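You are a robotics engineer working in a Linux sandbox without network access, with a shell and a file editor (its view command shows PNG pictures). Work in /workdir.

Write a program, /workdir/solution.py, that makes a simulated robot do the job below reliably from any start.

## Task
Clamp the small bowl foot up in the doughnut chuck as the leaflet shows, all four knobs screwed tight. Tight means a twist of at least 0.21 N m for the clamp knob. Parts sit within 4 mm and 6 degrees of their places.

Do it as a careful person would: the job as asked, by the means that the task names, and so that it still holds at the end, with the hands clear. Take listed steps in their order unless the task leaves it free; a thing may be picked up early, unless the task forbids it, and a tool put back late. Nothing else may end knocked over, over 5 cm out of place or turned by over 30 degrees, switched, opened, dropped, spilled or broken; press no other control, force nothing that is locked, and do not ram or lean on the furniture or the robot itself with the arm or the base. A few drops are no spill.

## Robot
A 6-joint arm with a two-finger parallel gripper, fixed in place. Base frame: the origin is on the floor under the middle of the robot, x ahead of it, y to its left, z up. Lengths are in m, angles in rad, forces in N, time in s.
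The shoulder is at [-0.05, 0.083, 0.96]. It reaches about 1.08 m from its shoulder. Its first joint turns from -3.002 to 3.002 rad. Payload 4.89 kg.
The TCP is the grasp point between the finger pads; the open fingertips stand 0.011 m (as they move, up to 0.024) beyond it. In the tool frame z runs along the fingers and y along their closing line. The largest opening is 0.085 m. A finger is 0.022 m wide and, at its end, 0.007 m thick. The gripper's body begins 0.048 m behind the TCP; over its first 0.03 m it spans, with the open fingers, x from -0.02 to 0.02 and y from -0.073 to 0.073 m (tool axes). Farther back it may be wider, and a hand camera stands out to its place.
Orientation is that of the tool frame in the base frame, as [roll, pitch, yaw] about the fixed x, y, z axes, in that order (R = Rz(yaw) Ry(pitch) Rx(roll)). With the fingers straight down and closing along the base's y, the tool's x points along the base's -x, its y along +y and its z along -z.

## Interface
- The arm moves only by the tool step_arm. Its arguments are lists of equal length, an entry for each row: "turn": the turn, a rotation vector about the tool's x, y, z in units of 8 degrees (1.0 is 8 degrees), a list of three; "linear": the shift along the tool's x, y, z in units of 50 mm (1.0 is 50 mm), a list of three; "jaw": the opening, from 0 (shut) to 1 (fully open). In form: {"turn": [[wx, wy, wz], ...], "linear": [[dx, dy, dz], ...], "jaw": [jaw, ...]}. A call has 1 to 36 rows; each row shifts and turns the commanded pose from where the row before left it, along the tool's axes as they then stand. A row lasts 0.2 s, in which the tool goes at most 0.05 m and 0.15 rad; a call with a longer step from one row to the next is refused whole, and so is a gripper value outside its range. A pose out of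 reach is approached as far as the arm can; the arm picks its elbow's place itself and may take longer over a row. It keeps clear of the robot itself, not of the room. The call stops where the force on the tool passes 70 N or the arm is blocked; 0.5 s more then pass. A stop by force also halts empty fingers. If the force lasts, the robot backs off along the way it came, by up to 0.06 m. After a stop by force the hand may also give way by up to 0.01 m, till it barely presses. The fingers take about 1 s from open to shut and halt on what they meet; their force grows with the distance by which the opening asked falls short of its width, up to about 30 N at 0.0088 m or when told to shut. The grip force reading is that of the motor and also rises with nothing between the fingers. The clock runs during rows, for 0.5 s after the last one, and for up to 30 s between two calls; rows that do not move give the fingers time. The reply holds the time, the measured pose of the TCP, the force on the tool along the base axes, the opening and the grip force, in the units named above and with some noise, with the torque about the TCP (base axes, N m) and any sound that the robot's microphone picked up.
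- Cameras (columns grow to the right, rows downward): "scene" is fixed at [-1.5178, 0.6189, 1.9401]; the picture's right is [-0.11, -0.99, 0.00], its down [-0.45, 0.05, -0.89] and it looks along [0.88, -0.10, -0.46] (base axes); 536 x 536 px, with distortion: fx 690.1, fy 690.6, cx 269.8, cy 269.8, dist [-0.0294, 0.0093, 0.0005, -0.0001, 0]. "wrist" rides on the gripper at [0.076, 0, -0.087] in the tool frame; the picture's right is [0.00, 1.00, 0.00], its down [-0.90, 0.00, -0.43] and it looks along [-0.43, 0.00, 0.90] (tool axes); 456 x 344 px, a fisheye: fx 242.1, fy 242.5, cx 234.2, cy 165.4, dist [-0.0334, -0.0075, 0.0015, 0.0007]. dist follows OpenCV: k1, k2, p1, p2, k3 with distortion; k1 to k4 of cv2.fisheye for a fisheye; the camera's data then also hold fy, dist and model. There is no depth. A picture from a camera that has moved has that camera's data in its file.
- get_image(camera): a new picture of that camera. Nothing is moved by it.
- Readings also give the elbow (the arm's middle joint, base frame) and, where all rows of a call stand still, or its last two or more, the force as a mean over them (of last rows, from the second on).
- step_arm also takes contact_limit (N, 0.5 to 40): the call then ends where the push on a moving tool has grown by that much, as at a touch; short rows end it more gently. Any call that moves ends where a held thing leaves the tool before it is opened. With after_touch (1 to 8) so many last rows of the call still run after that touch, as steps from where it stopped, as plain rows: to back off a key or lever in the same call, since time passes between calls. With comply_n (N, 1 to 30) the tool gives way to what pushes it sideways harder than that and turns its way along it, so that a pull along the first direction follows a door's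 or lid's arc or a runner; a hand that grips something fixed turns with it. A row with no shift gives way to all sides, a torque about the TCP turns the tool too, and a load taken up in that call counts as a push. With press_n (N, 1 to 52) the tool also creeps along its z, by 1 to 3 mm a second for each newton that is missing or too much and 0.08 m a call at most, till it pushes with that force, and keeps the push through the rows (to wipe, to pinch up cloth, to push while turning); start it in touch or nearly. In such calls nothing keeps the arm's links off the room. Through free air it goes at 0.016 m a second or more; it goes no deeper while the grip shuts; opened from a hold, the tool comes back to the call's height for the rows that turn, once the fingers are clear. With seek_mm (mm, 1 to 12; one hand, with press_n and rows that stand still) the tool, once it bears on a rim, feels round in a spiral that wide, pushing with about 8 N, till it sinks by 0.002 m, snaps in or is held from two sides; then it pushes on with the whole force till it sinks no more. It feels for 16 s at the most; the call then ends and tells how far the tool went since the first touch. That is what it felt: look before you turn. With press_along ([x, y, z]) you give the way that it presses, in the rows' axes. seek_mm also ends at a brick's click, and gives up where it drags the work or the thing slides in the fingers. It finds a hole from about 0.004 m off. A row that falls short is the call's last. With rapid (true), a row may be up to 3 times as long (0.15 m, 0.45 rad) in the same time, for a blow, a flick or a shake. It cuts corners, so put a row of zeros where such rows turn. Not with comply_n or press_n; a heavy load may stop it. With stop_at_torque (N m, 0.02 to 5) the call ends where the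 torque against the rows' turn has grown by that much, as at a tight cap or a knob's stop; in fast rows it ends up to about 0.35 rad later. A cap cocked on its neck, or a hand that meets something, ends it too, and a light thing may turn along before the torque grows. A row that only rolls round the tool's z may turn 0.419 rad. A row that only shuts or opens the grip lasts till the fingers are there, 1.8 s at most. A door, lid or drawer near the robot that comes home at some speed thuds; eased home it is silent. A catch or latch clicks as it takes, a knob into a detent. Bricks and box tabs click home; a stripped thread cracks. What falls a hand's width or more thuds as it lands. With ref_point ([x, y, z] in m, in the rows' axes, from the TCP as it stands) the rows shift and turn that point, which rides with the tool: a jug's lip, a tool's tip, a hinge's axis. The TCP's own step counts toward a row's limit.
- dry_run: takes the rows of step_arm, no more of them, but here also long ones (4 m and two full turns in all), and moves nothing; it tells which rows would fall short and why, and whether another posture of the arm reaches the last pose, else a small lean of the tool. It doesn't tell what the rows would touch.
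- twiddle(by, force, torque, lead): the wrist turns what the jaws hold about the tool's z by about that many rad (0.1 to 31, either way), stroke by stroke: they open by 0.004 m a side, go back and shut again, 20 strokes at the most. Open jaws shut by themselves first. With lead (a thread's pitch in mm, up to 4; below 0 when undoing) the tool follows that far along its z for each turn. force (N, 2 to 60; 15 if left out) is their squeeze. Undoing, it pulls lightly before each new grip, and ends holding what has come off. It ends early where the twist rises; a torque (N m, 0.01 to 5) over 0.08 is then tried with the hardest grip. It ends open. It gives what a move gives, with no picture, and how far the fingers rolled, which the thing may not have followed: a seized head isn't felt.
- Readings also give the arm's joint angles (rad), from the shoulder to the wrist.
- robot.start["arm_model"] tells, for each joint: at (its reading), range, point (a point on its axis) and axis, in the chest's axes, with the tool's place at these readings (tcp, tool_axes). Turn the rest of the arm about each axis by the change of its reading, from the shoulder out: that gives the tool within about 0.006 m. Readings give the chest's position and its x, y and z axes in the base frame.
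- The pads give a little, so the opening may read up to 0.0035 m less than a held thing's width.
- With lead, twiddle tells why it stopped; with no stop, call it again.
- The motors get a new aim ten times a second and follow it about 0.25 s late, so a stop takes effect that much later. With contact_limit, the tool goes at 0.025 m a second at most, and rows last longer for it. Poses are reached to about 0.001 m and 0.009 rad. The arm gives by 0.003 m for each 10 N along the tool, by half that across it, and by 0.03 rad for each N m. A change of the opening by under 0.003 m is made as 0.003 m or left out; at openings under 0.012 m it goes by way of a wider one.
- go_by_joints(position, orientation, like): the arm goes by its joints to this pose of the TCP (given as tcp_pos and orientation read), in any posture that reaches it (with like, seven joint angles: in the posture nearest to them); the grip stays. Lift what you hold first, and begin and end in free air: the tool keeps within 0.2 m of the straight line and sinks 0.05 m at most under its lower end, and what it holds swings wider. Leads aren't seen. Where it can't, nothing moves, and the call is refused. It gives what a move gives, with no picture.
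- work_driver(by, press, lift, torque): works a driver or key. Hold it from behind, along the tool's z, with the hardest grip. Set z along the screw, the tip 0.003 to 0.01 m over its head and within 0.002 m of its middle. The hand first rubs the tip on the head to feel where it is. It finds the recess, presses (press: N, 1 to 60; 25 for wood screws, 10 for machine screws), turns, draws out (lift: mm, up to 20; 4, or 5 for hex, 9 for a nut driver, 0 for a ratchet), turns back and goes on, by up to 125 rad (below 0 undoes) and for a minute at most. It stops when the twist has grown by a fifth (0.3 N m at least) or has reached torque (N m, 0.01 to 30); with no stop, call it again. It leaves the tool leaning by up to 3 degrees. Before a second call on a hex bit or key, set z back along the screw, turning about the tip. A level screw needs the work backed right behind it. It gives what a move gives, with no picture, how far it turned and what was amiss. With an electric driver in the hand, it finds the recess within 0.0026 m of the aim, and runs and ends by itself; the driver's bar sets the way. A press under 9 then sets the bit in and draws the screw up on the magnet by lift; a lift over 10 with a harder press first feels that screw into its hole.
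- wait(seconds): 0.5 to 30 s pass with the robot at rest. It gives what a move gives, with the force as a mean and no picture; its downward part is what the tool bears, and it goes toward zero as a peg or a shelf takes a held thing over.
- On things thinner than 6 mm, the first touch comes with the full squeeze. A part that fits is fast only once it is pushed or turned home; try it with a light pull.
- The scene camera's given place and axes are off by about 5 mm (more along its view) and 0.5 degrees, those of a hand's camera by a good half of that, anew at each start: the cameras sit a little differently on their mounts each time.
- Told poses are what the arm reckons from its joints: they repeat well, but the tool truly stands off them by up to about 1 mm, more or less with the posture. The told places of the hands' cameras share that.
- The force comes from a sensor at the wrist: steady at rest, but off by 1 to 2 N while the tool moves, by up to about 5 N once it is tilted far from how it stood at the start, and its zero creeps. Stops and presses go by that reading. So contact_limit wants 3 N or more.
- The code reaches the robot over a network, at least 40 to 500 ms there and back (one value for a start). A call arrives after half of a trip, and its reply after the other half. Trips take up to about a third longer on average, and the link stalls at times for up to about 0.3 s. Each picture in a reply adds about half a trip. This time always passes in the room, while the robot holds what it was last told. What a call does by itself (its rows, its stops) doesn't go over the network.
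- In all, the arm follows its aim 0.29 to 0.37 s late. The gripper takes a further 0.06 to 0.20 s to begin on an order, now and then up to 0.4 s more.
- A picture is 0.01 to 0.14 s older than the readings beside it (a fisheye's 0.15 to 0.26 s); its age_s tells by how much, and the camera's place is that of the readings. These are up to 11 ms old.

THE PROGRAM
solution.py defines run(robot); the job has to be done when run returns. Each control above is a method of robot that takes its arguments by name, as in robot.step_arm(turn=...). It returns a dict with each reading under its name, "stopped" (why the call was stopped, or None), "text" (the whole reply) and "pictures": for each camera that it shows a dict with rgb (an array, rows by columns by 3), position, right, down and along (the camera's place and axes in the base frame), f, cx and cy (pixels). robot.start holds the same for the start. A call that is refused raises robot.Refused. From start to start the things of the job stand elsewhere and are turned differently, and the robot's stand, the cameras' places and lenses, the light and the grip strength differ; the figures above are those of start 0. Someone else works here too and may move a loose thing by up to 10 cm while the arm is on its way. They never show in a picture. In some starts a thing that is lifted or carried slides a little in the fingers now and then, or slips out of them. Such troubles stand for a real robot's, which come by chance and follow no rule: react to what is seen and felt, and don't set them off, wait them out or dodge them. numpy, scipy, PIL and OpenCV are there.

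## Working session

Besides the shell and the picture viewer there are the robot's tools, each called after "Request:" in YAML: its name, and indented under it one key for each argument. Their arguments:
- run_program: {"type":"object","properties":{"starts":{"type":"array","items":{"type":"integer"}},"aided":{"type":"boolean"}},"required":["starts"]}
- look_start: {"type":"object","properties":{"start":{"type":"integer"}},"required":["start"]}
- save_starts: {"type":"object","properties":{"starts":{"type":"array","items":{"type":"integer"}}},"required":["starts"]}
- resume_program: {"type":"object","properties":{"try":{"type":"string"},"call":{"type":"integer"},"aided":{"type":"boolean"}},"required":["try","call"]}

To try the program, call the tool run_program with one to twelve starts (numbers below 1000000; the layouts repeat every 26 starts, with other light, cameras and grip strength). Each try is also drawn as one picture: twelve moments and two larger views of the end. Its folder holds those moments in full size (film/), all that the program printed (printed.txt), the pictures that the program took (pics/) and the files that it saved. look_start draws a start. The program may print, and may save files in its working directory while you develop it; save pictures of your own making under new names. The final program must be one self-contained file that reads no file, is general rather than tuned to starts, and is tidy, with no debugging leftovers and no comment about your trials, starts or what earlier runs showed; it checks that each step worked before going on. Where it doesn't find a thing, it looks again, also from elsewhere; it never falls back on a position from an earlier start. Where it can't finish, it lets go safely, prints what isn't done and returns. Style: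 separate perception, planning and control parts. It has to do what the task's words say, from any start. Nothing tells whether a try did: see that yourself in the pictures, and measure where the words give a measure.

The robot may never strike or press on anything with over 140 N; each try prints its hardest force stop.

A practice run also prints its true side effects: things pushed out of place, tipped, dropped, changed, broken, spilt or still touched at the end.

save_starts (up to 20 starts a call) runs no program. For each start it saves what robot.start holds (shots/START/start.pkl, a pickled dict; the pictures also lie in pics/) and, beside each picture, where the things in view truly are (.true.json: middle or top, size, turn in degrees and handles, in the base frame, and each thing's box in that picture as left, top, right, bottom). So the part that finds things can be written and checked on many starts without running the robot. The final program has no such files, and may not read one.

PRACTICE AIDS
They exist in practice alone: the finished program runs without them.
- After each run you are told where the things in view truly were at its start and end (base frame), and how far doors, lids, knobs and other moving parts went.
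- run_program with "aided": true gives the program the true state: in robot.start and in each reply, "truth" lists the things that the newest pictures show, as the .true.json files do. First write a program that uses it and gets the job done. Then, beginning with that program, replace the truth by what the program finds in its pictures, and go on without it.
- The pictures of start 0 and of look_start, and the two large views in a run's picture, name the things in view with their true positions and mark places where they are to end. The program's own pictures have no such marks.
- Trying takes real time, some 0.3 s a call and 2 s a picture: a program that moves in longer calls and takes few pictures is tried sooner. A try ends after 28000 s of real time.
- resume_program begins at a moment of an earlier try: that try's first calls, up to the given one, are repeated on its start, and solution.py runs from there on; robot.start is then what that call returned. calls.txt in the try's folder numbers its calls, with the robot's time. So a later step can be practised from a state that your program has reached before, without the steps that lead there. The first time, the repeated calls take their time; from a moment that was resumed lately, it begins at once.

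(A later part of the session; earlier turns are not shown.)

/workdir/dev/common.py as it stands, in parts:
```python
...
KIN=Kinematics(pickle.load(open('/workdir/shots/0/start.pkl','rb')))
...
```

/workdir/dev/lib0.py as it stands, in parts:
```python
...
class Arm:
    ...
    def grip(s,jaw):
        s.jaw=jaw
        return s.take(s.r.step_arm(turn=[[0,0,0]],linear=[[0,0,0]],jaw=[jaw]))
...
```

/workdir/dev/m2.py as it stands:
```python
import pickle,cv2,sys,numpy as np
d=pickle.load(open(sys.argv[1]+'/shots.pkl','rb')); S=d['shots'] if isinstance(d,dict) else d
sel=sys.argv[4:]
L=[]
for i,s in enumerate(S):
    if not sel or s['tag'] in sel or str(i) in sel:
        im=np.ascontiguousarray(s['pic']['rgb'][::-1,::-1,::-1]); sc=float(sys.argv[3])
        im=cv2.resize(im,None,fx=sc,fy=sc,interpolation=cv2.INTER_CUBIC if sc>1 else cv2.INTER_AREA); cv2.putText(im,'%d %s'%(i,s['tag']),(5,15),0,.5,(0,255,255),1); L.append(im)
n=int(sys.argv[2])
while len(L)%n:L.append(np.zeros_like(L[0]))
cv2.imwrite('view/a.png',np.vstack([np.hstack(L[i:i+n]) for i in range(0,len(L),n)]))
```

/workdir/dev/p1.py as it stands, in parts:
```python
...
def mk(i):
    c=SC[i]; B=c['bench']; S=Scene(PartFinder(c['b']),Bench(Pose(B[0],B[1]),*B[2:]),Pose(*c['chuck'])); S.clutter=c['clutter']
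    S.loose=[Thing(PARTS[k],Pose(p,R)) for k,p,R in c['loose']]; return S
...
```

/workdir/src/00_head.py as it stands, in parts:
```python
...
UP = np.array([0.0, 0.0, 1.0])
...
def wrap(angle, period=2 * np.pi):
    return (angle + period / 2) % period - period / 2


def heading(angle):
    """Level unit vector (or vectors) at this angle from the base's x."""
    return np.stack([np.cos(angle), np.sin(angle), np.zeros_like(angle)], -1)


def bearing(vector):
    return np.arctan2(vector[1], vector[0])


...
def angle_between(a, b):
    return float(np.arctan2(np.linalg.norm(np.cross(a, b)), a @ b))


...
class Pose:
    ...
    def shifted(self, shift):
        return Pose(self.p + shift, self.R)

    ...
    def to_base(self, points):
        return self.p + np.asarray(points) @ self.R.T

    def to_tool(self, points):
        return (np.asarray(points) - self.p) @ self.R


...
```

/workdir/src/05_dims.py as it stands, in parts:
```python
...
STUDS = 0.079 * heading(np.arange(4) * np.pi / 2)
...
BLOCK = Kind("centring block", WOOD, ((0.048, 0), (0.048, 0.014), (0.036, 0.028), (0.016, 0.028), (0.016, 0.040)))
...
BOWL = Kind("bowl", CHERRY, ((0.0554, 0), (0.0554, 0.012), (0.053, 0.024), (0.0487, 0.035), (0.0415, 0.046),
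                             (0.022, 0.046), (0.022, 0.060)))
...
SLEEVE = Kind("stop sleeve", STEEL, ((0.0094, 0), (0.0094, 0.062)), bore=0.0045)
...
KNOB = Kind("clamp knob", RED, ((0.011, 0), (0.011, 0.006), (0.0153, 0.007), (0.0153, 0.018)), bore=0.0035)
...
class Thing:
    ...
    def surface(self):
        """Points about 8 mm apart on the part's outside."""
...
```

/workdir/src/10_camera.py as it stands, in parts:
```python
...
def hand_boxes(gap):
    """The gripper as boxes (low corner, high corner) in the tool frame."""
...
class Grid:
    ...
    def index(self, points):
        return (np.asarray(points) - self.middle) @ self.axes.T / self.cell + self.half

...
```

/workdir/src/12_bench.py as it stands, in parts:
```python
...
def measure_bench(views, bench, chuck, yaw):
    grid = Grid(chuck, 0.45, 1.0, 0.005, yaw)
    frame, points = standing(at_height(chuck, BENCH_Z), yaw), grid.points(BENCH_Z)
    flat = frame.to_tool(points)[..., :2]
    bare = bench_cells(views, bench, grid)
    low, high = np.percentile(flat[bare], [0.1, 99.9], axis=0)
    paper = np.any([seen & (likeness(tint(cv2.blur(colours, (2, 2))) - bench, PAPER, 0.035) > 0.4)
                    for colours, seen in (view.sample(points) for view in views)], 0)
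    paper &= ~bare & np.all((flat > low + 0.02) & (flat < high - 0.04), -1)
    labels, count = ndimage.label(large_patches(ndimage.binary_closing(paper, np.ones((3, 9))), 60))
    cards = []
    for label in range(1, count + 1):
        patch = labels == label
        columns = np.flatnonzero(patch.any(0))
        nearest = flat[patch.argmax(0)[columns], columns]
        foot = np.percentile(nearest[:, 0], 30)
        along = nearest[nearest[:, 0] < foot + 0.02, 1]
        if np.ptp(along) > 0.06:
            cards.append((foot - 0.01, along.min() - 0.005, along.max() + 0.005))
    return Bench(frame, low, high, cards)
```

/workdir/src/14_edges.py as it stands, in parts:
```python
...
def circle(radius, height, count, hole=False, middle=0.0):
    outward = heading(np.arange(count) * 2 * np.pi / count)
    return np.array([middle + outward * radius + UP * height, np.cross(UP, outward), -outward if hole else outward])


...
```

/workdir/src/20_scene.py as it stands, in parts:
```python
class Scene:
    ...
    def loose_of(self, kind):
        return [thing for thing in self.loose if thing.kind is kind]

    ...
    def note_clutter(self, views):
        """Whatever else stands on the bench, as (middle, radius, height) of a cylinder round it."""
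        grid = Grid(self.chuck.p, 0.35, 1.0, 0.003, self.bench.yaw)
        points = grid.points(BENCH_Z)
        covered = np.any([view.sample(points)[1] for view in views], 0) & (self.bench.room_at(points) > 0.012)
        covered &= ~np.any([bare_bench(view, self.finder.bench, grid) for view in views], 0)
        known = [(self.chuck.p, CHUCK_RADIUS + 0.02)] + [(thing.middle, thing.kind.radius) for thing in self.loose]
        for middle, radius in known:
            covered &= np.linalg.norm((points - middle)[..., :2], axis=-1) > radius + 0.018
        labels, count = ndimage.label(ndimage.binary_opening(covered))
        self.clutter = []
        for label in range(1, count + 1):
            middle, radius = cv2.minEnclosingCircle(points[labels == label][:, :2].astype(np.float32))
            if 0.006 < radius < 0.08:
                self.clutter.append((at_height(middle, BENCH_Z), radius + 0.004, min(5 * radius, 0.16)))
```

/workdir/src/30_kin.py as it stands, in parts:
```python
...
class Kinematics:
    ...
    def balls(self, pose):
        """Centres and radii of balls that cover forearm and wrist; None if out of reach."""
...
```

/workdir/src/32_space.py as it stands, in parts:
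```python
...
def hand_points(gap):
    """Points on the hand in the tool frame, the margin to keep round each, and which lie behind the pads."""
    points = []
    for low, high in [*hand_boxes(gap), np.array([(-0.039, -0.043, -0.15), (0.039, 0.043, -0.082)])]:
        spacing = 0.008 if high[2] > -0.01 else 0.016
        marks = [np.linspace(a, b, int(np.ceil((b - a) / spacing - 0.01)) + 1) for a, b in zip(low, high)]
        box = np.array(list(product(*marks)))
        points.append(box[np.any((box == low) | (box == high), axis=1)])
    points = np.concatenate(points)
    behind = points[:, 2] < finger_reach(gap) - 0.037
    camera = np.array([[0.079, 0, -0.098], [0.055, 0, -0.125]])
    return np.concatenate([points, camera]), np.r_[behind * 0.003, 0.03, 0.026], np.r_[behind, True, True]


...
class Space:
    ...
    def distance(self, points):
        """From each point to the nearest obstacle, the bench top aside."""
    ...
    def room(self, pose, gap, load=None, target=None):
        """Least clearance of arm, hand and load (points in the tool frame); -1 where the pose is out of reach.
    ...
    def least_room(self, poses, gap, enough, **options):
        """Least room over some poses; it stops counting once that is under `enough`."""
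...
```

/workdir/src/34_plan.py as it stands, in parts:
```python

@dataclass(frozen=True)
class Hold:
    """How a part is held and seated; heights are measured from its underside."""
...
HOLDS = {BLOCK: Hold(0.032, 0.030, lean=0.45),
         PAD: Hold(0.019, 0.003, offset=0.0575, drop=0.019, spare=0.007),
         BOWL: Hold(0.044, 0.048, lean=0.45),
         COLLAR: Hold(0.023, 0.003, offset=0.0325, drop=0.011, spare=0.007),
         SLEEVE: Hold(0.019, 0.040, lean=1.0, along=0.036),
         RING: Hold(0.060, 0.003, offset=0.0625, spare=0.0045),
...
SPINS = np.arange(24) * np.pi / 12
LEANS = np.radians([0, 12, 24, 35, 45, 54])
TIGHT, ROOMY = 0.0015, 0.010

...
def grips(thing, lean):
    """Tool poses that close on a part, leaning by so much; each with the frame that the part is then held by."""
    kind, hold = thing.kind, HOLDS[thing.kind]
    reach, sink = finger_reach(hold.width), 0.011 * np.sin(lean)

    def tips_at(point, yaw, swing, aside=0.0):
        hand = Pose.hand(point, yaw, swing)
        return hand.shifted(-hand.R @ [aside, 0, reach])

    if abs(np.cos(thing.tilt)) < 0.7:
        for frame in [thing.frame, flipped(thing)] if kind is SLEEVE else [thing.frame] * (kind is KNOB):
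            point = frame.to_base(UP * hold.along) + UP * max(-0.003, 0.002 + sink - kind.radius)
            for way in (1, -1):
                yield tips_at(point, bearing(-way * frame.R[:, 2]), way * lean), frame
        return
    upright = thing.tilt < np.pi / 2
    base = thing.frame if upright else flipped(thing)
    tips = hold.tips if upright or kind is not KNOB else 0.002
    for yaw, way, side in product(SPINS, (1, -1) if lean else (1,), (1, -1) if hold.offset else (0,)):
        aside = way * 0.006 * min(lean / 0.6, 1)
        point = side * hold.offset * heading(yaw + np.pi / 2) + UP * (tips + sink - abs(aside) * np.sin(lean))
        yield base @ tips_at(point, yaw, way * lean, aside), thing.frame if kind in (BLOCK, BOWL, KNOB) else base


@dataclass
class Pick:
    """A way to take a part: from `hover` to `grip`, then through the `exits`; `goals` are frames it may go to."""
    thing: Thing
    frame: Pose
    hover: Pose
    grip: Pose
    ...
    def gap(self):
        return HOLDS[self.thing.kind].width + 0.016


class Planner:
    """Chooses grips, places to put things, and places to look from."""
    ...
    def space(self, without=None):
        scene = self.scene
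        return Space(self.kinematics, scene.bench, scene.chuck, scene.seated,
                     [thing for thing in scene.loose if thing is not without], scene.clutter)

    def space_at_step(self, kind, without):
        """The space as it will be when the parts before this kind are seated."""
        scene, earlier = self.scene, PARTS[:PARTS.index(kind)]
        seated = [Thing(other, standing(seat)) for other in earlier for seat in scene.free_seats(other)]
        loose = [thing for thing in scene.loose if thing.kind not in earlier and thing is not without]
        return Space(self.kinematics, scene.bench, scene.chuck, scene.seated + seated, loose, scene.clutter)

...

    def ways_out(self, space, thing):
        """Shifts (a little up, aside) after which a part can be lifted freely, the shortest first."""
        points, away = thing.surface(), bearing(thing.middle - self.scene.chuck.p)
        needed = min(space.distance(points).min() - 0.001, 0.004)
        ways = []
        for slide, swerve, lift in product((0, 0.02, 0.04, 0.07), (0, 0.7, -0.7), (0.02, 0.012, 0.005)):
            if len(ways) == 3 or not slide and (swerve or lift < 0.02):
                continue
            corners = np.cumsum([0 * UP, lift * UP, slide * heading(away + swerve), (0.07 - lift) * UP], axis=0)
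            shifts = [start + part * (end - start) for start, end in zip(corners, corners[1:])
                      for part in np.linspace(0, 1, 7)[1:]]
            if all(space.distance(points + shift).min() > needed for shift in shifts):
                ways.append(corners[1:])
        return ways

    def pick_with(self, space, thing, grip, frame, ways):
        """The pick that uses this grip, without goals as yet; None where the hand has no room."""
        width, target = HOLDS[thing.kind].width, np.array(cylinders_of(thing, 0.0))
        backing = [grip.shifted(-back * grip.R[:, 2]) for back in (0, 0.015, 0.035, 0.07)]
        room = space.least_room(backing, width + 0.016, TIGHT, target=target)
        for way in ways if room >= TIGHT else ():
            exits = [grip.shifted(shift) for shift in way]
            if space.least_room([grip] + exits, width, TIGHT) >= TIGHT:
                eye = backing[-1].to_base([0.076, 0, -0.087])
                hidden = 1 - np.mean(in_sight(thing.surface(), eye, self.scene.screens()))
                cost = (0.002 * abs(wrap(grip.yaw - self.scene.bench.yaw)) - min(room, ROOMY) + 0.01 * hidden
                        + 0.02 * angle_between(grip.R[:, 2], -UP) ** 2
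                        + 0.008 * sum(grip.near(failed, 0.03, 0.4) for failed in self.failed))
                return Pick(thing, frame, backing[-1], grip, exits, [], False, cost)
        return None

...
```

View /workdir/view/a.png

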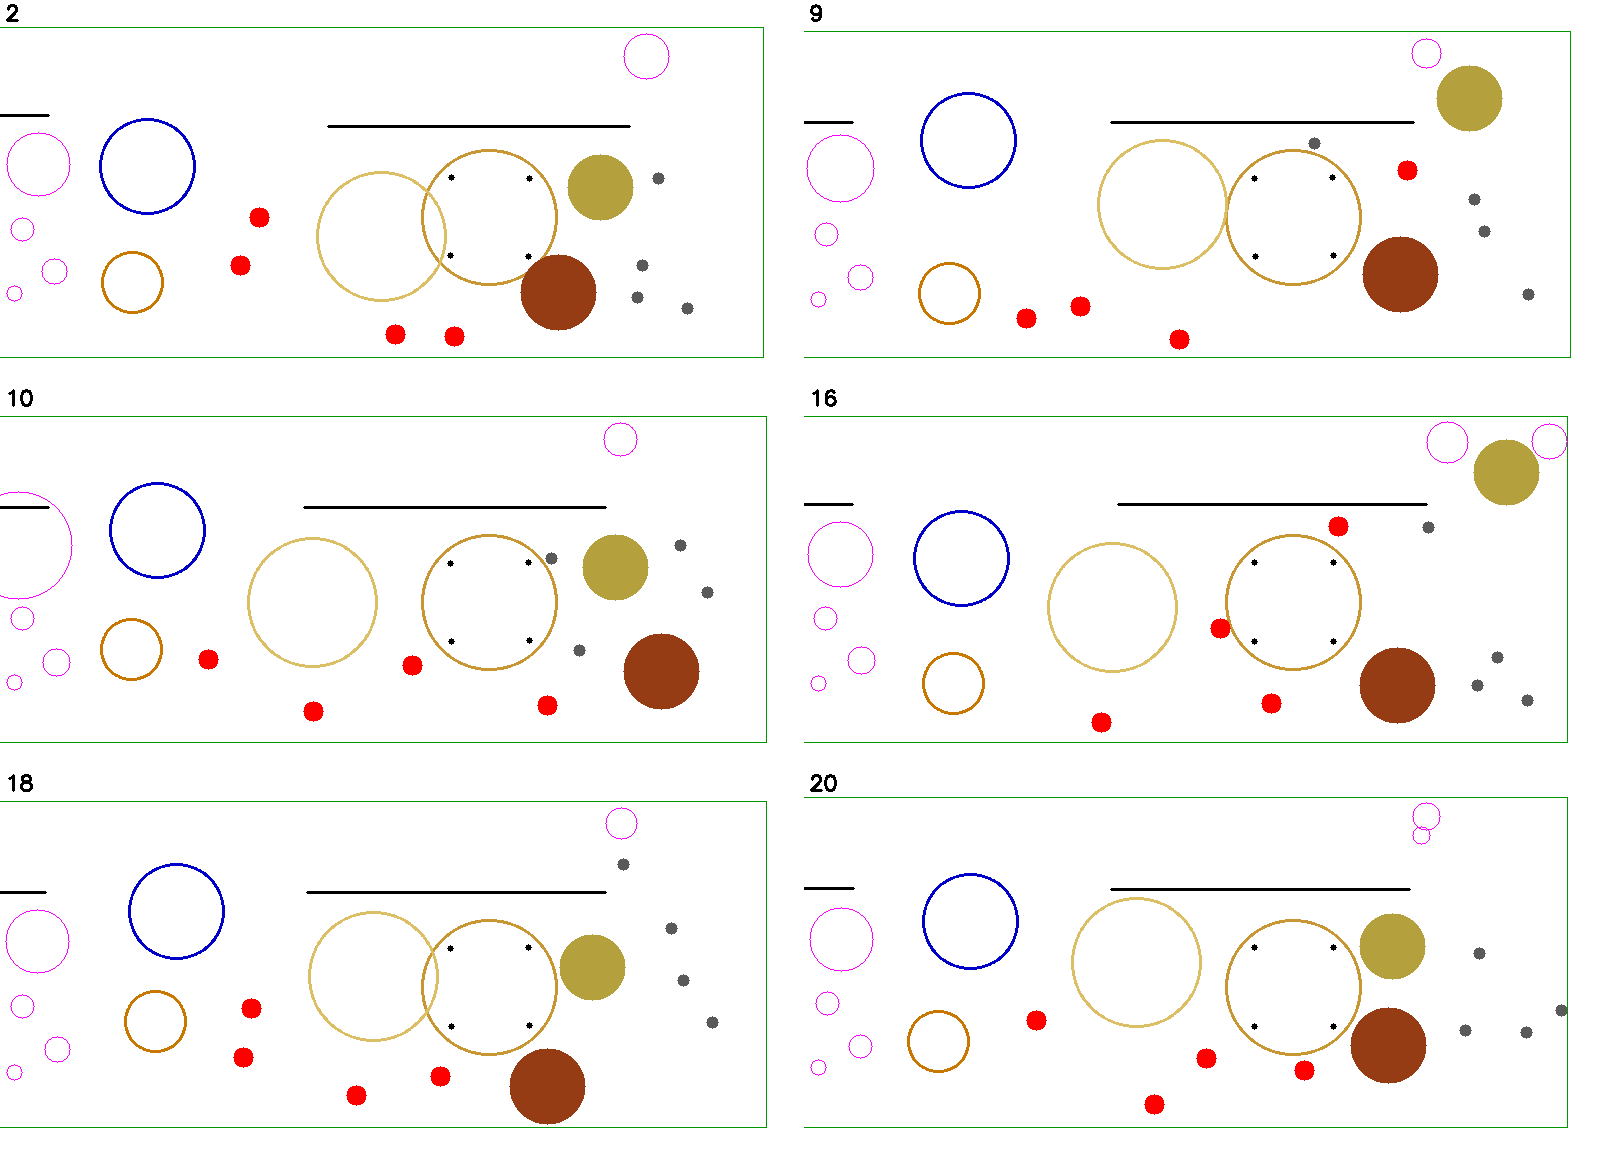

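```bash
cd /workdir; export OMP_NUM_THREADS=1 OPENBLAS_NUM_THREADS=1
cat > dev/p3.py <<'EOF'
exec(open('/workdir/dev/p1.py').read().split("if __name__")[0])
def why(S,space,t,g,gap):
    b=KIN.balls(g)
    if b is None: return 'reach'
    pts,mar,beh=hand_points(round(gap,3)); P=np.concatenate([g.to_base(pts),b[0]]); M=np.r_[mar,b[1]]
    d=space.distance(P)-M; i=d.argmin()
    return 'pt %s at %s z %.3f'%(np.round(pts[i],3) if i<len(pts) else 'ball%d'%(i-len(pts)),np.round(S.bench.frame.to_tool(P[i])[:2],3),P[i][2])
for i,k,pos in ((9,SLEEVE,(.105,-.029)),(10,SLEEVE,(.062,-.088)),(16,KNOB,(.108,-.063)),(18,SLEEVE,(.175,-.191)),(20,SLEEVE,(-.034,-.383))):
    S=mk(i); P=Planner(KIN,S); t=min(S.loose_of(k),key=lambda t:np.linalg.norm(S.bench.frame.to_tool(t.middle)[:2]-pos))
    S.clutter=[]
    if k is SLEEVE: S.loose=[q for q in S.loose if q.kind is not SLEEVE or q is t]
    sp=P.space_at_step(k,t) if k is SLEEVE else P.space(t)
    print('==',i,S.bench.low,S.bench.high,np.round(S.bench.cards,3),'ways',len(P.ways_out(sp,t)),sp.distance(t.surface()).min())
    for ln in LEANS:
        G=[(min(sp.room(g.shifted(-b*g.R[:,2]),HOLDS[k].width+.016) for b in (0,.015,.035,.07)),g) for g,f in grips(t,ln)]
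        r,g=max(G,key=lambda x:x[0]); print(round(np.degrees(ln)),'%.4f'%r,'yaw %.0f'%np.degrees(wrap(g.yaw-S.bench.yaw)),why(S,sp,t,g,HOLDS[k].width+.016))
EOF
python3 dev/p3.py
```

```text
== 9 [-0.2   -0.395] [0.265 1.   ] [[ 0.135 -0.17   0.26 ]
 [ 0.135  0.63   0.965]] ways 3 0.002939765516653217
0 0.0023 yaw -15 pt [0.011 0.018 0.012] at [ 0.099 -0.009] z 0.793
12 -0.0030 yaw -180 pt [-0.011 -0.024  0.012] at [ 0.094 -0.004] z 0.793
24 -0.0040 yaw -180 pt [-0.02   0.03  -0.065] at [ 0.054 -0.059] z 0.859
35 -0.0060 yaw 135 pt [-0.02  0.03 -0.05] at [ 0.045 -0.012] z 0.836
45 -0.0091 yaw 60 pt [0.004 0.024 0.024] at [ 0.084 -0.016] z 0.786
54 -0.0091 yaw 45 pt [ 0.007  0.048 -0.04 ] at [ 0.033 -0.032] z 0.822
== 10 [-0.2   -0.395] [0.265 1.   ] [[ 0.135 -0.165  0.265]
 [ 0.135  0.63   0.96 ]] ways 3 0.0018473354793935304
0 -0.0000 yaw 120 pt [-0.011  0.018  0.018] at [ 0.042 -0.088] z 0.787
12 -0.0016 yaw 120 pt [-0.011  0.018  0.024] at [ 0.041 -0.086] z 0.786
24 -0.0035 yaw 120 pt [-0.007 -0.015 -0.05 ] at [ 0.059 -0.052] z 0.850
35 -0.0054 yaw 120 pt [-0.039 -0.014 -0.082] at [ 0.03  -0.005] z 0.852
45 -0.0091 yaw 45 pt [0.004 0.024 0.024] at [ 0.046 -0.07 ] z 0.786
54 -0.0092 yaw -165 pt [-0.004 -0.024  0.024] at [ 0.056 -0.064] z 0.787
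== 16 [-0.2  -0.39] [0.265 1.   ] [[ 0.14 -0.19  0.25]
 [ 0.14  0.63  0.96]] ways 3 0.01527396931006307
0 -0.0044 yaw -45 pt [-0.02   0.055 -0.028] at [ 0.161 -0.039] z 0.796
12 -0.0028 yaw -30 pt [ 0.02   0.012 -0.028] at [ 0.089 -0.039] z 0.793
24 -0.0097 yaw 90 pt [ 0.014 -0.052 -0.016] at [ 0.16  -0.089] z 0.780
35 -0.0094 yaw 75 pt [ 0.     0.052 -0.016] at [ 0.053 -0.067] z 0.783
45 -0.0102 yaw 60 pt [ 0.     0.052 -0.028] at [ 0.047 -0.066] z 0.789
54 -0.0119 yaw 45 pt [ 0.007  0.055 -0.041] at [ 0.031 -0.062] z 0.786
== 18 [-0.2   -0.395] [0.265 1.   ] [[ 0.135  0.635  0.96 ]
 [ 0.135 -0.165  0.26 ]] ways 3 0.013335650141944825
0 -1.0000 yaw -45 reach
12 -0.0034 yaw 45 pt [-0.011  0.024  0.024] at [ 0.167 -0.165] z 0.786
24 -0.0040 yaw 45 pt [-0.011  0.024  0.024] at [ 0.167 -0.164] z 0.790
35 -0.0051 yaw 30 pt [-0.011  0.024  0.024] at [ 0.174 -0.163] z 0.794
45 -0.0057 yaw 15 pt [-0.011  0.03   0.006] at [ 0.166 -0.162] z 0.809
54 -0.0033 yaw -165 pt [ 0.011 -0.024  0.024] at [ 0.178 -0.165] z 0.799
== 20 [-0.2  -0.39] [0.27 1.  ] [[ 0.14  -0.165  0.26 ]
 [ 0.14   0.63   0.965]] ways 1 -0.001969255410992632
0 -0.0591 yaw 165 pt ball3 at [-0.211 -0.394] z 1.047
12 -0.0135 yaw -90 pt [-0.039 -0.043 -0.082] at [-0.077 -0.401] z 0.895
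24 -0.0060 yaw -90 pt [-0.011 -0.024  0.024] at [-0.058 -0.396] z 0.790
35 -0.0058 yaw -90 pt [-0.011 -0.024  0.024] at [-0.058 -0.396] z 0.794
45 -0.0037 yaw 90 pt [0.011 0.024 0.024] at [-0.058 -0.394] z 0.796
54 -0.0076 yaw -105 pt [-0.011  0.024  0.024] at [-0.012 -0.398] z 0.799
```

```bash
cd /workdir; export OMP_NUM_THREADS=1 OPENBLAS_NUM_THREADS=1
python3 - <<'EOF'
import re
p='src/34_plan.py'; s=open(p).read()
old=s[s.index("    tips = hold.tips if upright or kind is not KNOB else 0.002\n"):s.index("@dataclass\nclass Pick")]
new='''    tips = hold.tips if upright or kind is not KNOB else 0.002
    for yaw, way, side in product(SPINS, (1, -1) if lean else (1,), (1, -1) if hold.offset else (0,)):
        if kind is SLEEVE:
            contacts = [(aside, tips) for aside in ((-0.004 * way,) if lean else (0, 0.004, -0.004))]
        else:
            aside = 0.006 * min(lean / 0.6, 1)
            contacts = [(way * aside, tips + sink - aside * np.sin(lean))]
        for aside, height in contacts:
            point = side * hold.offset * heading(yaw + np.pi / 2) + UP * height
            yield base @ tips_at(point, yaw, way * lean, aside), thing.frame if kind in (BLOCK, BOWL, KNOB) else base


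'''
s=s.replace(old,new)
s=s.replace("return HOLDS[self.thing.kind].width + 0.016","return HOLDS[self.thing.kind].width + OPENING")
s=s.replace("space.least_room(backing, width + 0.016, TIGHT","space.least_room(backing, width + OPENING, TIGHT")
s=s.replace("TIGHT, ROOMY = 0.0015, 0.010","TIGHT, ROOMY, OPENING = 0.0015, 0.010, 0.012")
s=s.replace("(0.02, 0.012, 0.005)):","(0.02, 0.012, 0.005, 0.0015)):")
s=s.replace("""                        + 0.02 * angle_between(grip.R[:, 2], -UP) ** 2
""","""                        + 0.02 * angle_between(grip.R[:, 2], -UP) ** 2 + 0.7 * abs(grip.to_tool(thing.middle)[0])
""") if False else s
open(p,'w').write(s)
p='src/12_bench.py'; s=open(p).read()
s=s.replace("cards.append((foot - 0.01,","cards.append((foot - 0.005,")
open(p,'w').write(s)
p='src/20_scene.py'; s=open(p).read()
s=s.replace("""        known = [(self.chuck.p""","""        covered &= self.bench.frame.to_tool(points)[..., 0] < min([foot for foot, _, _ in self.bench.cards] + [1.0])
        known = [(self.chuck.p""")
open(p,'w').write(s)
EOF
rm dev/scenes.pkl; timeout 570 python3 dev/p1.py 2 9 10 16 18 20
```

```text
26 [[0.14, -0.17, 0.26], [0.15, 0.63, 0.96]] [(-0.11, 0.68, 0.012), (-0.08, 0.62, 0.021), (-0.02, 0.67, 0.018), (0.07, 0.64, 0.047)]
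27 [[0.14, -0.17, 0.26], [0.14, 0.63, 0.96]] [(-0.18, -0.28, 0.021), (-0.12, 0.68, 0.012), (-0.09, 0.62, 0.02), (-0.03, 0.67, 0.018), (0.07, 0.65, 0.047)]
28 [[0.14, -0.2, 0.23], [0.15, 0.63, 0.96]] [(-0.11, 0.68, 0.012), (-0.08, 0.62, 0.02), (-0.02, 0.67, 0.017), (0.08, 0.65, 0.047)]
29 [[0.14, -0.17, 0.26], [0.15, 0.63, 0.96]] [(-0.12, 0.68, 0.012), (-0.08, 0.62, 0.02), (-0.02, 0.67, 0.017), (0.07, 0.65, 0.047)]
30 [[0.14, -0.17, 0.26], [0.14, 0.63, 0.96]] [(-0.12, 0.68, 0.012), (-0.08, 0.62, 0.02), (-0.02, 0.67, 0.018), (0.07, 0.65, 0.049)]
31 [[0.14, -0.16, 0.27], [0.15, 0.63, 0.96]] [(-0.08, 0.62, 0.021), (-0.02, 0.67, 0.017), (0.07, 0.65, 0.047)]
32 [[0.14, -0.17, 0.26], [0.15, 0.63, 0.96]] [(-0.11, 0.68, 0.012), (-0.08, 0.62, 0.021), (-0.02, 0.67, 0.018), (0.08, 0.65, 0.048)]
33 [[0.14, -0.11, 0.32], [0.14, 0.63, 0.96]] [(-0.12, 0.68, 0.012), (-0.09, 0.62, 0.021), (-0.02, 0.67, 0.018), (0.07, 0.65, 0.048)]
34 [[0.14, 0.63, 0.96], [0.14, -0.17, 0.26]] [(-0.12, 0.68, 0.012), (-0.09, 0.62, 0.02), (-0.03, 0.67, 0.018), (0.07, 0.67, 0.072)]
t9 [[0.14, -0.17, 0.26], [0.14, 0.63, 0.97]] [(-0.12, 0.68, 0.012), (-0.09, 0.62, 0.02), (-0.03, 0.67, 0.018), (0.07, 0.65, 0.049)]
36 [[0.14, -0.16, 0.26], [0.14, 0.63, 0.96]] [(-0.12, 0.68, 0.012), (-0.09, 0.62, 0.02), (-0.02, 0.67, 0.018), (0.08, 0.67, 0.078)]
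37 [[0.14, -0.17, 0.26], [0.15, 0.63, 0.96]] [(-0.11, 0.68, 0.012), (-0.08, 0.62, 0.019), (-0.02, 0.67, 0.017), (0.07, 0.65, 0.048)]
38 [[0.14, -0.17, 0.27], [0.14, 0.63, 0.96]] [(-0.12, 0.68, 0.011), (-0.09, 0.62, 0.02), (-0.03, 0.67, 0.017), (0.07, 0.65, 0.049)]
39 [[0.14, -0.1, 0.33], [0.15, 0.63, 0.96]] [(-0.08, 0.62, 0.019), (-0.02, 0.67, 0.017), (0.07, 0.65, 0.048), (0.13, -0.07, 0.01)]
40 [[0.15, -0.18, 0.26], [0.14, 0.63, 0.96]] [(-0.12, 0.68, 0.01), (-0.09, 0.62, 0.02), (-0.03, 0.67, 0.018), (0.07, 0.65, 0.049), (0.13, -0.07, 0.012)]
41 [[0.13, -0.17, 0.26], [0.15, 0.63, 0.96]] [(-0.18, -0.36, 0.012), (-0.18, -0.14, 0.015), (-0.08, 0.62, 0.02), (-0.02, 0.67, 0.018), (0.09, 0.67, 0.074)]
16 [[0.14, -0.19, 0.25], [0.14, 0.63, 0.96]] [(-0.12, 0.68, 0.012), (-0.08, 0.62, 0.02), (-0.02, 0.67, 0.018), (0.07, 0.65, 0.048)]
43 [[0.14, -0.18, 0.26], [0.14, 0.64, 0.96]] [(-0.11, 0.68, 0.012), (-0.08, 0.62, 0.021), (-0.02, 0.67, 0.018), (0.08, 0.67, 0.074)]
44 [[0.14, 0.64, 0.96], [0.14, -0.16, 0.26]] [(-0.12, 0.68, 0.012), (-0.09, 0.62, 0.02), (-0.03, 0.67, 0.018), (0.06, 0.65, 0.047)]
45 [[0.14, -0.17, 0.26], [0.14, 0.63, 0.96]] [(-0.09, 0.62, 0.021), (-0.03, 0.67, 0.017), (0.07, 0.65, 0.048)]
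46 [[0.14, -0.17, 0.26], [0.15, 0.63, 0.96]] [(-0.12, 0.68, 0.012), (-0.09, 0.62, 0.018), (-0.02, 0.67, 0.017), (0.07, 0.65, 0.047)]
47 [[0.14, -0.17, 0.26], [0.14, 0.64, 0.96]] [(-0.12, 0.68, 0.012), (-0.09, 0.62, 0.019), (-0.02, 0.67, 0.017), (0.07, 0.65, 0.047), (0.08, -0.36, 0.033), (0.11, -0.33, 0.012)]
48 [[0.14, -0.16, 0.28], [0.15, 0.63, 0.96]] [(-0.18, -0.15, 0.015), (-0.08, 0.62, 0.019), (-0.02, 0.67, 0.017), (0.07, 0.65, 0.047)]
49 [[0.14, -0.13, 0.3], [0.14, 0.63, 0.96]] [(-0.11, 0.68, 0.012), (-0.08, 0.62, 0.019), (-0.02, 0.67, 0.018), (0.07, 0.65, 0.048)]
50 [[0.15, -0.18, 0.26], [0.15, 0.63, 0.96]] [(-0.11, 0.68, 0.012), (-0.08, 0.62, 0.019), (-0.02, 0.67, 0.017), (0.07, 0.65, 0.048)]
51 [[0.14, -0.2, 0.26], [0.14, 0.63, 0.96]] [(-0.12, 0.68, 0.012), (-0.08, 0.62, 0.02), (-0.02, 0.67, 0.018), (0.07, 0.65, 0.048)]
2 10s STUCK bowl [[-0.108, -0.098]] ring0/s40
9 10s block24 sleeve12 ring0/s20
10 12s pad>35 sleeve12 sleeve24
16 10s early knob>24/s20 noearly block24 sleeve12 sleeve12 STUCK knob [[0.108, -0.063]]
18 10s sleeve12 STUCK sleeve [[0.175, -0.191]] ring0/s40
20 10s early knob>12 sleeve12 sleeve35
```

```bash
cd /workdir; export OMP_NUM_THREADS=1 OPENBLAS_NUM_THREADS=1
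cat > dev/p3.py <<'EOF'
exec(open('/workdir/dev/p1.py').read().split("if __name__")[0])
def why(S,space,t,g,gap):
    b=KIN.balls(g)
    if b is None: return 'reach'
    pts,mar,beh=hand_points(round(gap,3)); P=np.concatenate([g.to_base(pts),b[0]]); M=np.r_[mar,b[1]]
    d=space.distance(P)-M; i=d.argmin()
    return 'pt %s at %s z %.3f'%(np.round(pts[i],3) if i<len(pts) else 'ball%d'%(i-len(pts)),np.round(S.bench.frame.to_tool(P[i])[:2],3),P[i][2])
for i,k,pos in ((2,BOWL,(-.1,-.1)),(16,KNOB,(.108,-.063)),(18,SLEEVE,(.175,-.191))):
    S=mk(i); P=Planner(KIN,S); t=min(S.loose_of(k),key=lambda t:np.linalg.norm(S.bench.frame.to_tool(t.middle)[:2]-pos))
    if k is SLEEVE: S.loose=[q for q in S.loose if q.kind is not SLEEVE or q is t]
    sp=P.space_at_step(k,t) if k is not KNOB else P.space(t)
    print('==',i,S.bench.low,S.bench.high,np.round(S.bench.cards,3).tolist(),'ways',len(P.ways_out(sp,t)),sp.distance(t.surface()).min(),np.linalg.norm(t.middle-KIN.shoulder))
    for ln in LEANS:
        G=[(min(sp.room(g.shifted(-b*g.R[:,2]),HOLDS[k].width+OPENING) for b in (0,.015,.035,.07)),g) for g,f in grips(t,ln)]
        r,g=max(G,key=lambda x:x[0]); print(round(np.degrees(ln)),'%.4f'%r,'yaw %.0f'%np.degrees(wrap(g.yaw-S.bench.yaw)),why(S,sp,t,g,HOLDS[k].width+OPENING))
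EOF
python3 dev/p3.py
```

```text
== 2 [-0.2  -0.39] [0.27 1.  ] [[0.135, -0.2, 0.23], [0.15, 0.63, 0.965]] ways 0 0.00195783083661478 0.584195312571033
0 0.0233 yaw 44 pt [-0.039  0.    -0.082] at [-0.08  -0.071] z 0.893
12 0.0380 yaw 44 pt [-0.011 -0.028  0.021] at [-0.079 -0.109] z 0.795
24 0.0375 yaw 44 pt [-0.011 -0.028  0.021] at [-0.079 -0.109] z 0.799
35 0.0374 yaw 44 pt [ 0.02  -0.059 -0.029] at [-0.096 -0.169] z 0.826
45 0.0290 yaw -121 pt [0.011 0.035 0.021] at [-0.072 -0.107] z 0.805
54 0.0301 yaw 14 pt [-0.011  0.035  0.021] at [-0.108 -0.062] z 0.807
== 16 [-0.2  -0.39] [0.265 1.   ] [[0.145, -0.19, 0.25], [0.145, 0.63, 0.96]] ways 3 0.01990988858289701 0.8322407651603386
0 -0.0037 yaw -45 pt [ 0.039 -0.029 -0.096] at [ 0.06  -0.056] z 0.864
12 -0.0032 yaw -30 pt [ 0.02   0.009 -0.027] at [ 0.088 -0.041] z 0.792
24 -0.0087 yaw 90 pt [-0.014  0.05  -0.015] at [ 0.059 -0.063] z 0.790
35 -0.0083 yaw -90 pt [ 0.014 -0.05  -0.015] at [ 0.059 -0.07 ] z 0.791
45 -0.0107 yaw 150 pt [-0.007  0.009 -0.027] at [ 0.071 -0.053] z 0.783
54 -0.0114 yaw 45 pt [ 0.007  0.052 -0.04 ] at [ 0.034 -0.063] z 0.786
== 18 [-0.2   -0.395] [0.265 1.   ] [[0.14, 0.635, 0.96], [0.14, -0.165, 0.26]] ways 3 0.013335650141944825 0.9483015361105774
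0 -1.0000 yaw -45 reach
12 0.0022 yaw 45 pt [-0.011  0.022  0.024] at [ 0.164 -0.17 ] z 0.782
24 0.0003 yaw 30 pt [-0.011  0.022  0.024] at [ 0.169 -0.168] z 0.784
35 0.0007 yaw 30 pt [-0.011  0.022  0.024] at [ 0.169 -0.169] z 0.785
45 -0.0001 yaw 15 pt [-0.011  0.022  0.024] at [ 0.174 -0.168] z 0.786
54 0.0001 yaw -165 pt [ 0.011 -0.022  0.024] at [ 0.173 -0.168] z 0.786
```

```bash
cd /workdir; export OMP_NUM_THREADS=1 OPENBLAS_NUM_THREADS=1
python3 - <<'EOF'
p='src/34_plan.py'; s=open(p).read()
old=s[s.index("    def ways_out"):s.index("    def pick_with")]
new='''    def ways_out(self, space, thing):
        """Shifts (a little up, aside, up) by which a part comes out freely, the shortest first."""
        points, away = thing.surface(), bearing(thing.middle - self.scene.chuck.p)
        needed = min(space.distance(points).min() - 0.001, 0.004)
        directions = heading(np.array([away, bearing(self.kinematics.shoulder - thing.middle), away + 0.7, away - 0.7]))
        ways = []
        for slide in [0 * UP] + [length * direction for length in (0.02, 0.04, 0.07) for direction in directions]:
            for lift in (0.02, 0.012, 0.005, 0.0005) if len(ways) < 5 else ():
                corners = np.cumsum([0 * UP, lift * UP, slide, (0.07 - lift) * UP], axis=0)
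                shifts = [start + part * (end - start) for start, end in zip(corners, corners[1:])
                          for part in np.linspace(0, 1, 7)[1:]]
                if all(space.distance(points + shift).min() > needed for shift in shifts):
                    ways.append(corners[1:])
                    break
        return ways

'''
s=s.replace(old,new); open(p,'w').write(s)
p='src/32_space.py'; s=open(p).read()
s=s.replace('''    points = []
    for low, high in [*hand_boxes(gap), np.array([(-0.039, -0.043, -0.15), (0.039, 0.043, -0.082)])]:
''','''    points = [circle(radius, -back, 20)[0] for radius, back in ((0.028, 0.082), (0.042, 0.082), (0.042, 0.098),
                                                                (0.042, 0.115), (0.042, 0.132), (0.042, 0.15))]
    for low, high in hand_boxes(gap):
''')
open(p,'w').write(s)
EOF
timeout 570 python3 dev/p1.py
```

```text
0 9s early knob>12/s20 bowl0/s20 sleeve12 sleeve24/s20
1 9s sleeve12 sleeve12 sleeve24
2 9s bowl0/s20 ring0/s40
3 8s sleeve12 sleeve24 sleeve24 ring0/s20
4 10s early knob>12 sleeve35
5 8s sleeve35
6 10s early knob>12 sleeve12
7 7s early knob>0 block0/s20 sleeve12 sleeve12 sleeve12 ring0/s40
8 8s block12/s20 sleeve12 sleeve12 ring0/s40
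9 10s block24 sleeve12 ring0/s20
10 12s pad>35 sleeve12 sleeve24
11 9s early knob>24/s20 sleeve12 ring0/s20 knob>12
12 10s block12 bowl0/s20 sleeve12
13 10s block12 sleeve12 ring0/s20
14 8s sleeve12 sleeve24
15 10s block>35 sleeve12 sleeve24 sleeve12 ring0/s20
16 11s early knob>24/s20 noearly block24 sleeve12 sleeve12 STUCK knob [[0.108, -0.063]]
17 10s block>35 pad>12 sleeve12 sleeve24 sleeve24
18 9s sleeve12 sleeve12/s20 ring0/s40
19 11s early knob>12 sleeve12 sleeve12 ring0/s40
20 11s early knob>12 sleeve12 sleeve35
21 13s early knob>0 bowl12 sleeve12 sleeve12
22 11s early knob>0
23 11s sleeve12 sleeve12
24 9s sleeve12 sleeve12 sleeve24 ring0/s40
25 10s block>35 sleeve12 sleeve12 ring0/s40
```

```bash
cd /workdir; export OMP_NUM_THREADS=1 OPENBLAS_NUM_THREADS=1
sed -i 's/((2,BOWL,(-.1,-.1)),(16,KNOB,(.108,-.063)),(18,SLEEVE,(.175,-.191)))/((16,KNOB,(.108,-.063)),)/' dev/p3.py
cat >> dev/p3.py <<'EOF'
    for ln in LEANS[:2]:
      for g,f in grips(t,ln):
        r=sp.room(g,HOLDS[k].width+OPENING)
        if r>-.006: print(round(np.degrees(ln)),'%.4f'%r,'yaw %.0f'%np.degrees(wrap(g.yaw-S.bench.yaw)),why(S,sp,t,g,HOLDS[k].width+OPENING))
print(S.bench.frame.to_tool(S.chuck.to_base(STUDS)))
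EOF
python3 dev/p3.py; python3 dev/m2.py runs/008_start16 4 0.8
```

```text
== 16 [-0.2  -0.39] [0.265 1.   ] [[0.145, -0.19, 0.25], [0.145, 0.63, 0.96]] ways 5 0.01990988858289701 0.8322407651603386
0 0.0013 yaw -45 pt [ 0.02  -0.038 -0.027] at [ 0.067 -0.076] z 0.795
12 -0.0033 yaw -30 pt [ 0.02   0.009 -0.027] at [ 0.088 -0.041] z 0.792
24 -0.0087 yaw 90 pt [-0.014  0.05  -0.015] at [ 0.059 -0.063] z 0.790
35 -0.0083 yaw -90 pt [ 0.014 -0.05  -0.015] at [ 0.059 -0.07 ] z 0.791
45 -0.0107 yaw 150 pt [-0.007  0.009 -0.027] at [ 0.071 -0.053] z 0.783
54 -0.0114 yaw 45 pt [ 0.007  0.052 -0.04 ] at [ 0.034 -0.063] z 0.786
0 0.0013 yaw -45 pt [ 0.02  -0.038 -0.027] at [ 0.067 -0.076] z 0.795
0 -0.0054 yaw -30 pt [ 0.055  0.    -0.125] at [ 0.06  -0.036] z 0.893
0 -0.0044 yaw 120 pt [-0.014  0.05  -0.015] at [ 0.058 -0.076] z 0.783
0 -0.0032 yaw 135 pt [ 0.079  0.    -0.098] at [ 0.164 -0.119] z 0.866
0 -0.0044 yaw -60 pt [ 0.014 -0.05  -0.015] at [ 0.058 -0.076] z 0.783
12 -0.0050 yaw -45 pt [-0.02   0.052 -0.027] at [ 0.165 -0.046] z 0.792
12 -0.0026 yaw -30 pt [ 0.02   0.009 -0.027] at [ 0.088 -0.041] z 0.792
12 -0.0026 yaw 150 pt [-0.02  -0.009 -0.027] at [ 0.088 -0.041] z 0.792
[[ 0.0559 -0.0558  0.0559]
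 [ 0.0558  0.0559  0.0559]
 [-0.0559  0.0558  0.0559]
 [-0.0558 -0.0559  0.0559]]
```

View /workdir/view/a.png

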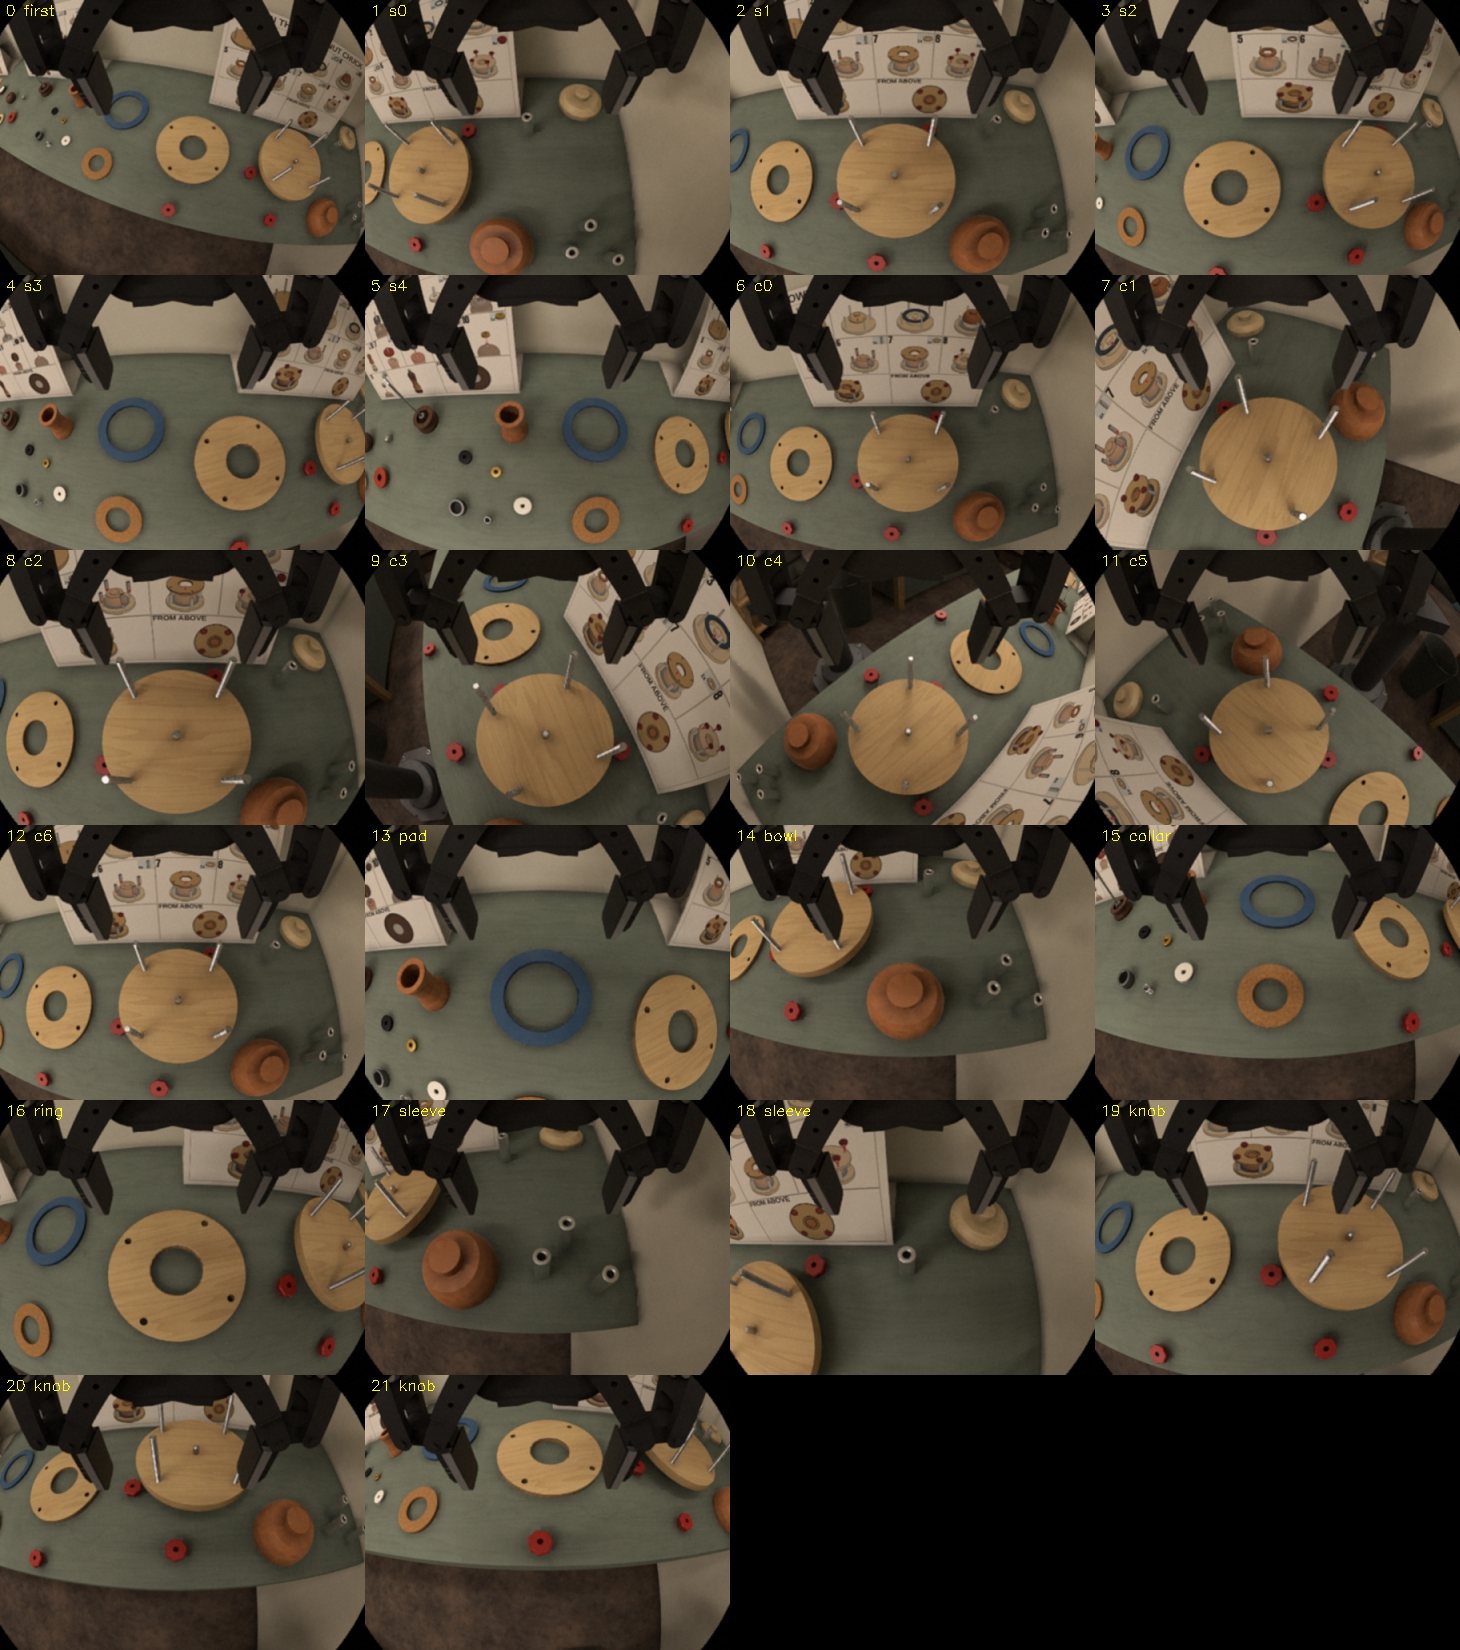

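```bash
cd /workdir; df -h . | tail -1; du -sh runs; ls runs/017_start22/pics | head -8; ls runs/017_start22/pics | wc -l; cat runs/017_start22/pics/$(ls runs/017_start22/pics | grep json | head -2 | tail -1); echo; sed -n 1,12p runs/017_start22/calls.txt | cut -c1-250; grep -h twiddle runs/01[4-7]*/calls.txt | cut -c1-400 | tail; grep -h "rolled" runs/01[4-7]*/printed.txt | cut -c300-900 | tail -8
```

```text
/dev/vda        252G  2.1G   80G   3% /
624M	runs
281_wrist.json
281_wrist.png
287_wrist.json
287_wrist.png
291_wrist.json
291_wrist.png
297_wrist.json
297_wrist.png
48
{"position": [0.3002, 0.4189, 0.8556], "right": [-0.7083, 0.7059, 0.0025], "down": [0.6382, 0.6388, 0.4296], "along": [0.3016, 0.3059, -0.903], "f": 242.1, "cx": 234.2, "cy": 165.4, "fy": 242.5, "dist": [-0.0334, -0.0075, 0.0015, 0.0007], "model": "fisheye", "age_s": 0.174}
1 2.8 s step_arm
2 2.9 s get_image
3 6.0 s step_arm
4 6.2 s get_image
5 9.5 s step_arm
6 9.7 s get_image
7 13.1 s step_arm
8 13.3 s get_image
9 16.6 s step_arm
10 16.8 s get_image
11 20.2 s step_arm
12 20.3 s get_image
262 487.8 s twiddle
264 517.9 s twiddle
265 582.2 s twiddle
267 643.0 s twiddle
269 656.4 s twiddle
256 462.7 s twiddle
258 493.5 s twiddle
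260 467.7 s twiddle
285 526.4 s twiddle
317 608.0 s twiddle





 twist at the wrist rose to the torque asked for the twist at the wrist rose to the torque asked for

twist at the wrist rose to the torque asked for the twist at the wrist rose to the torque asked for
```

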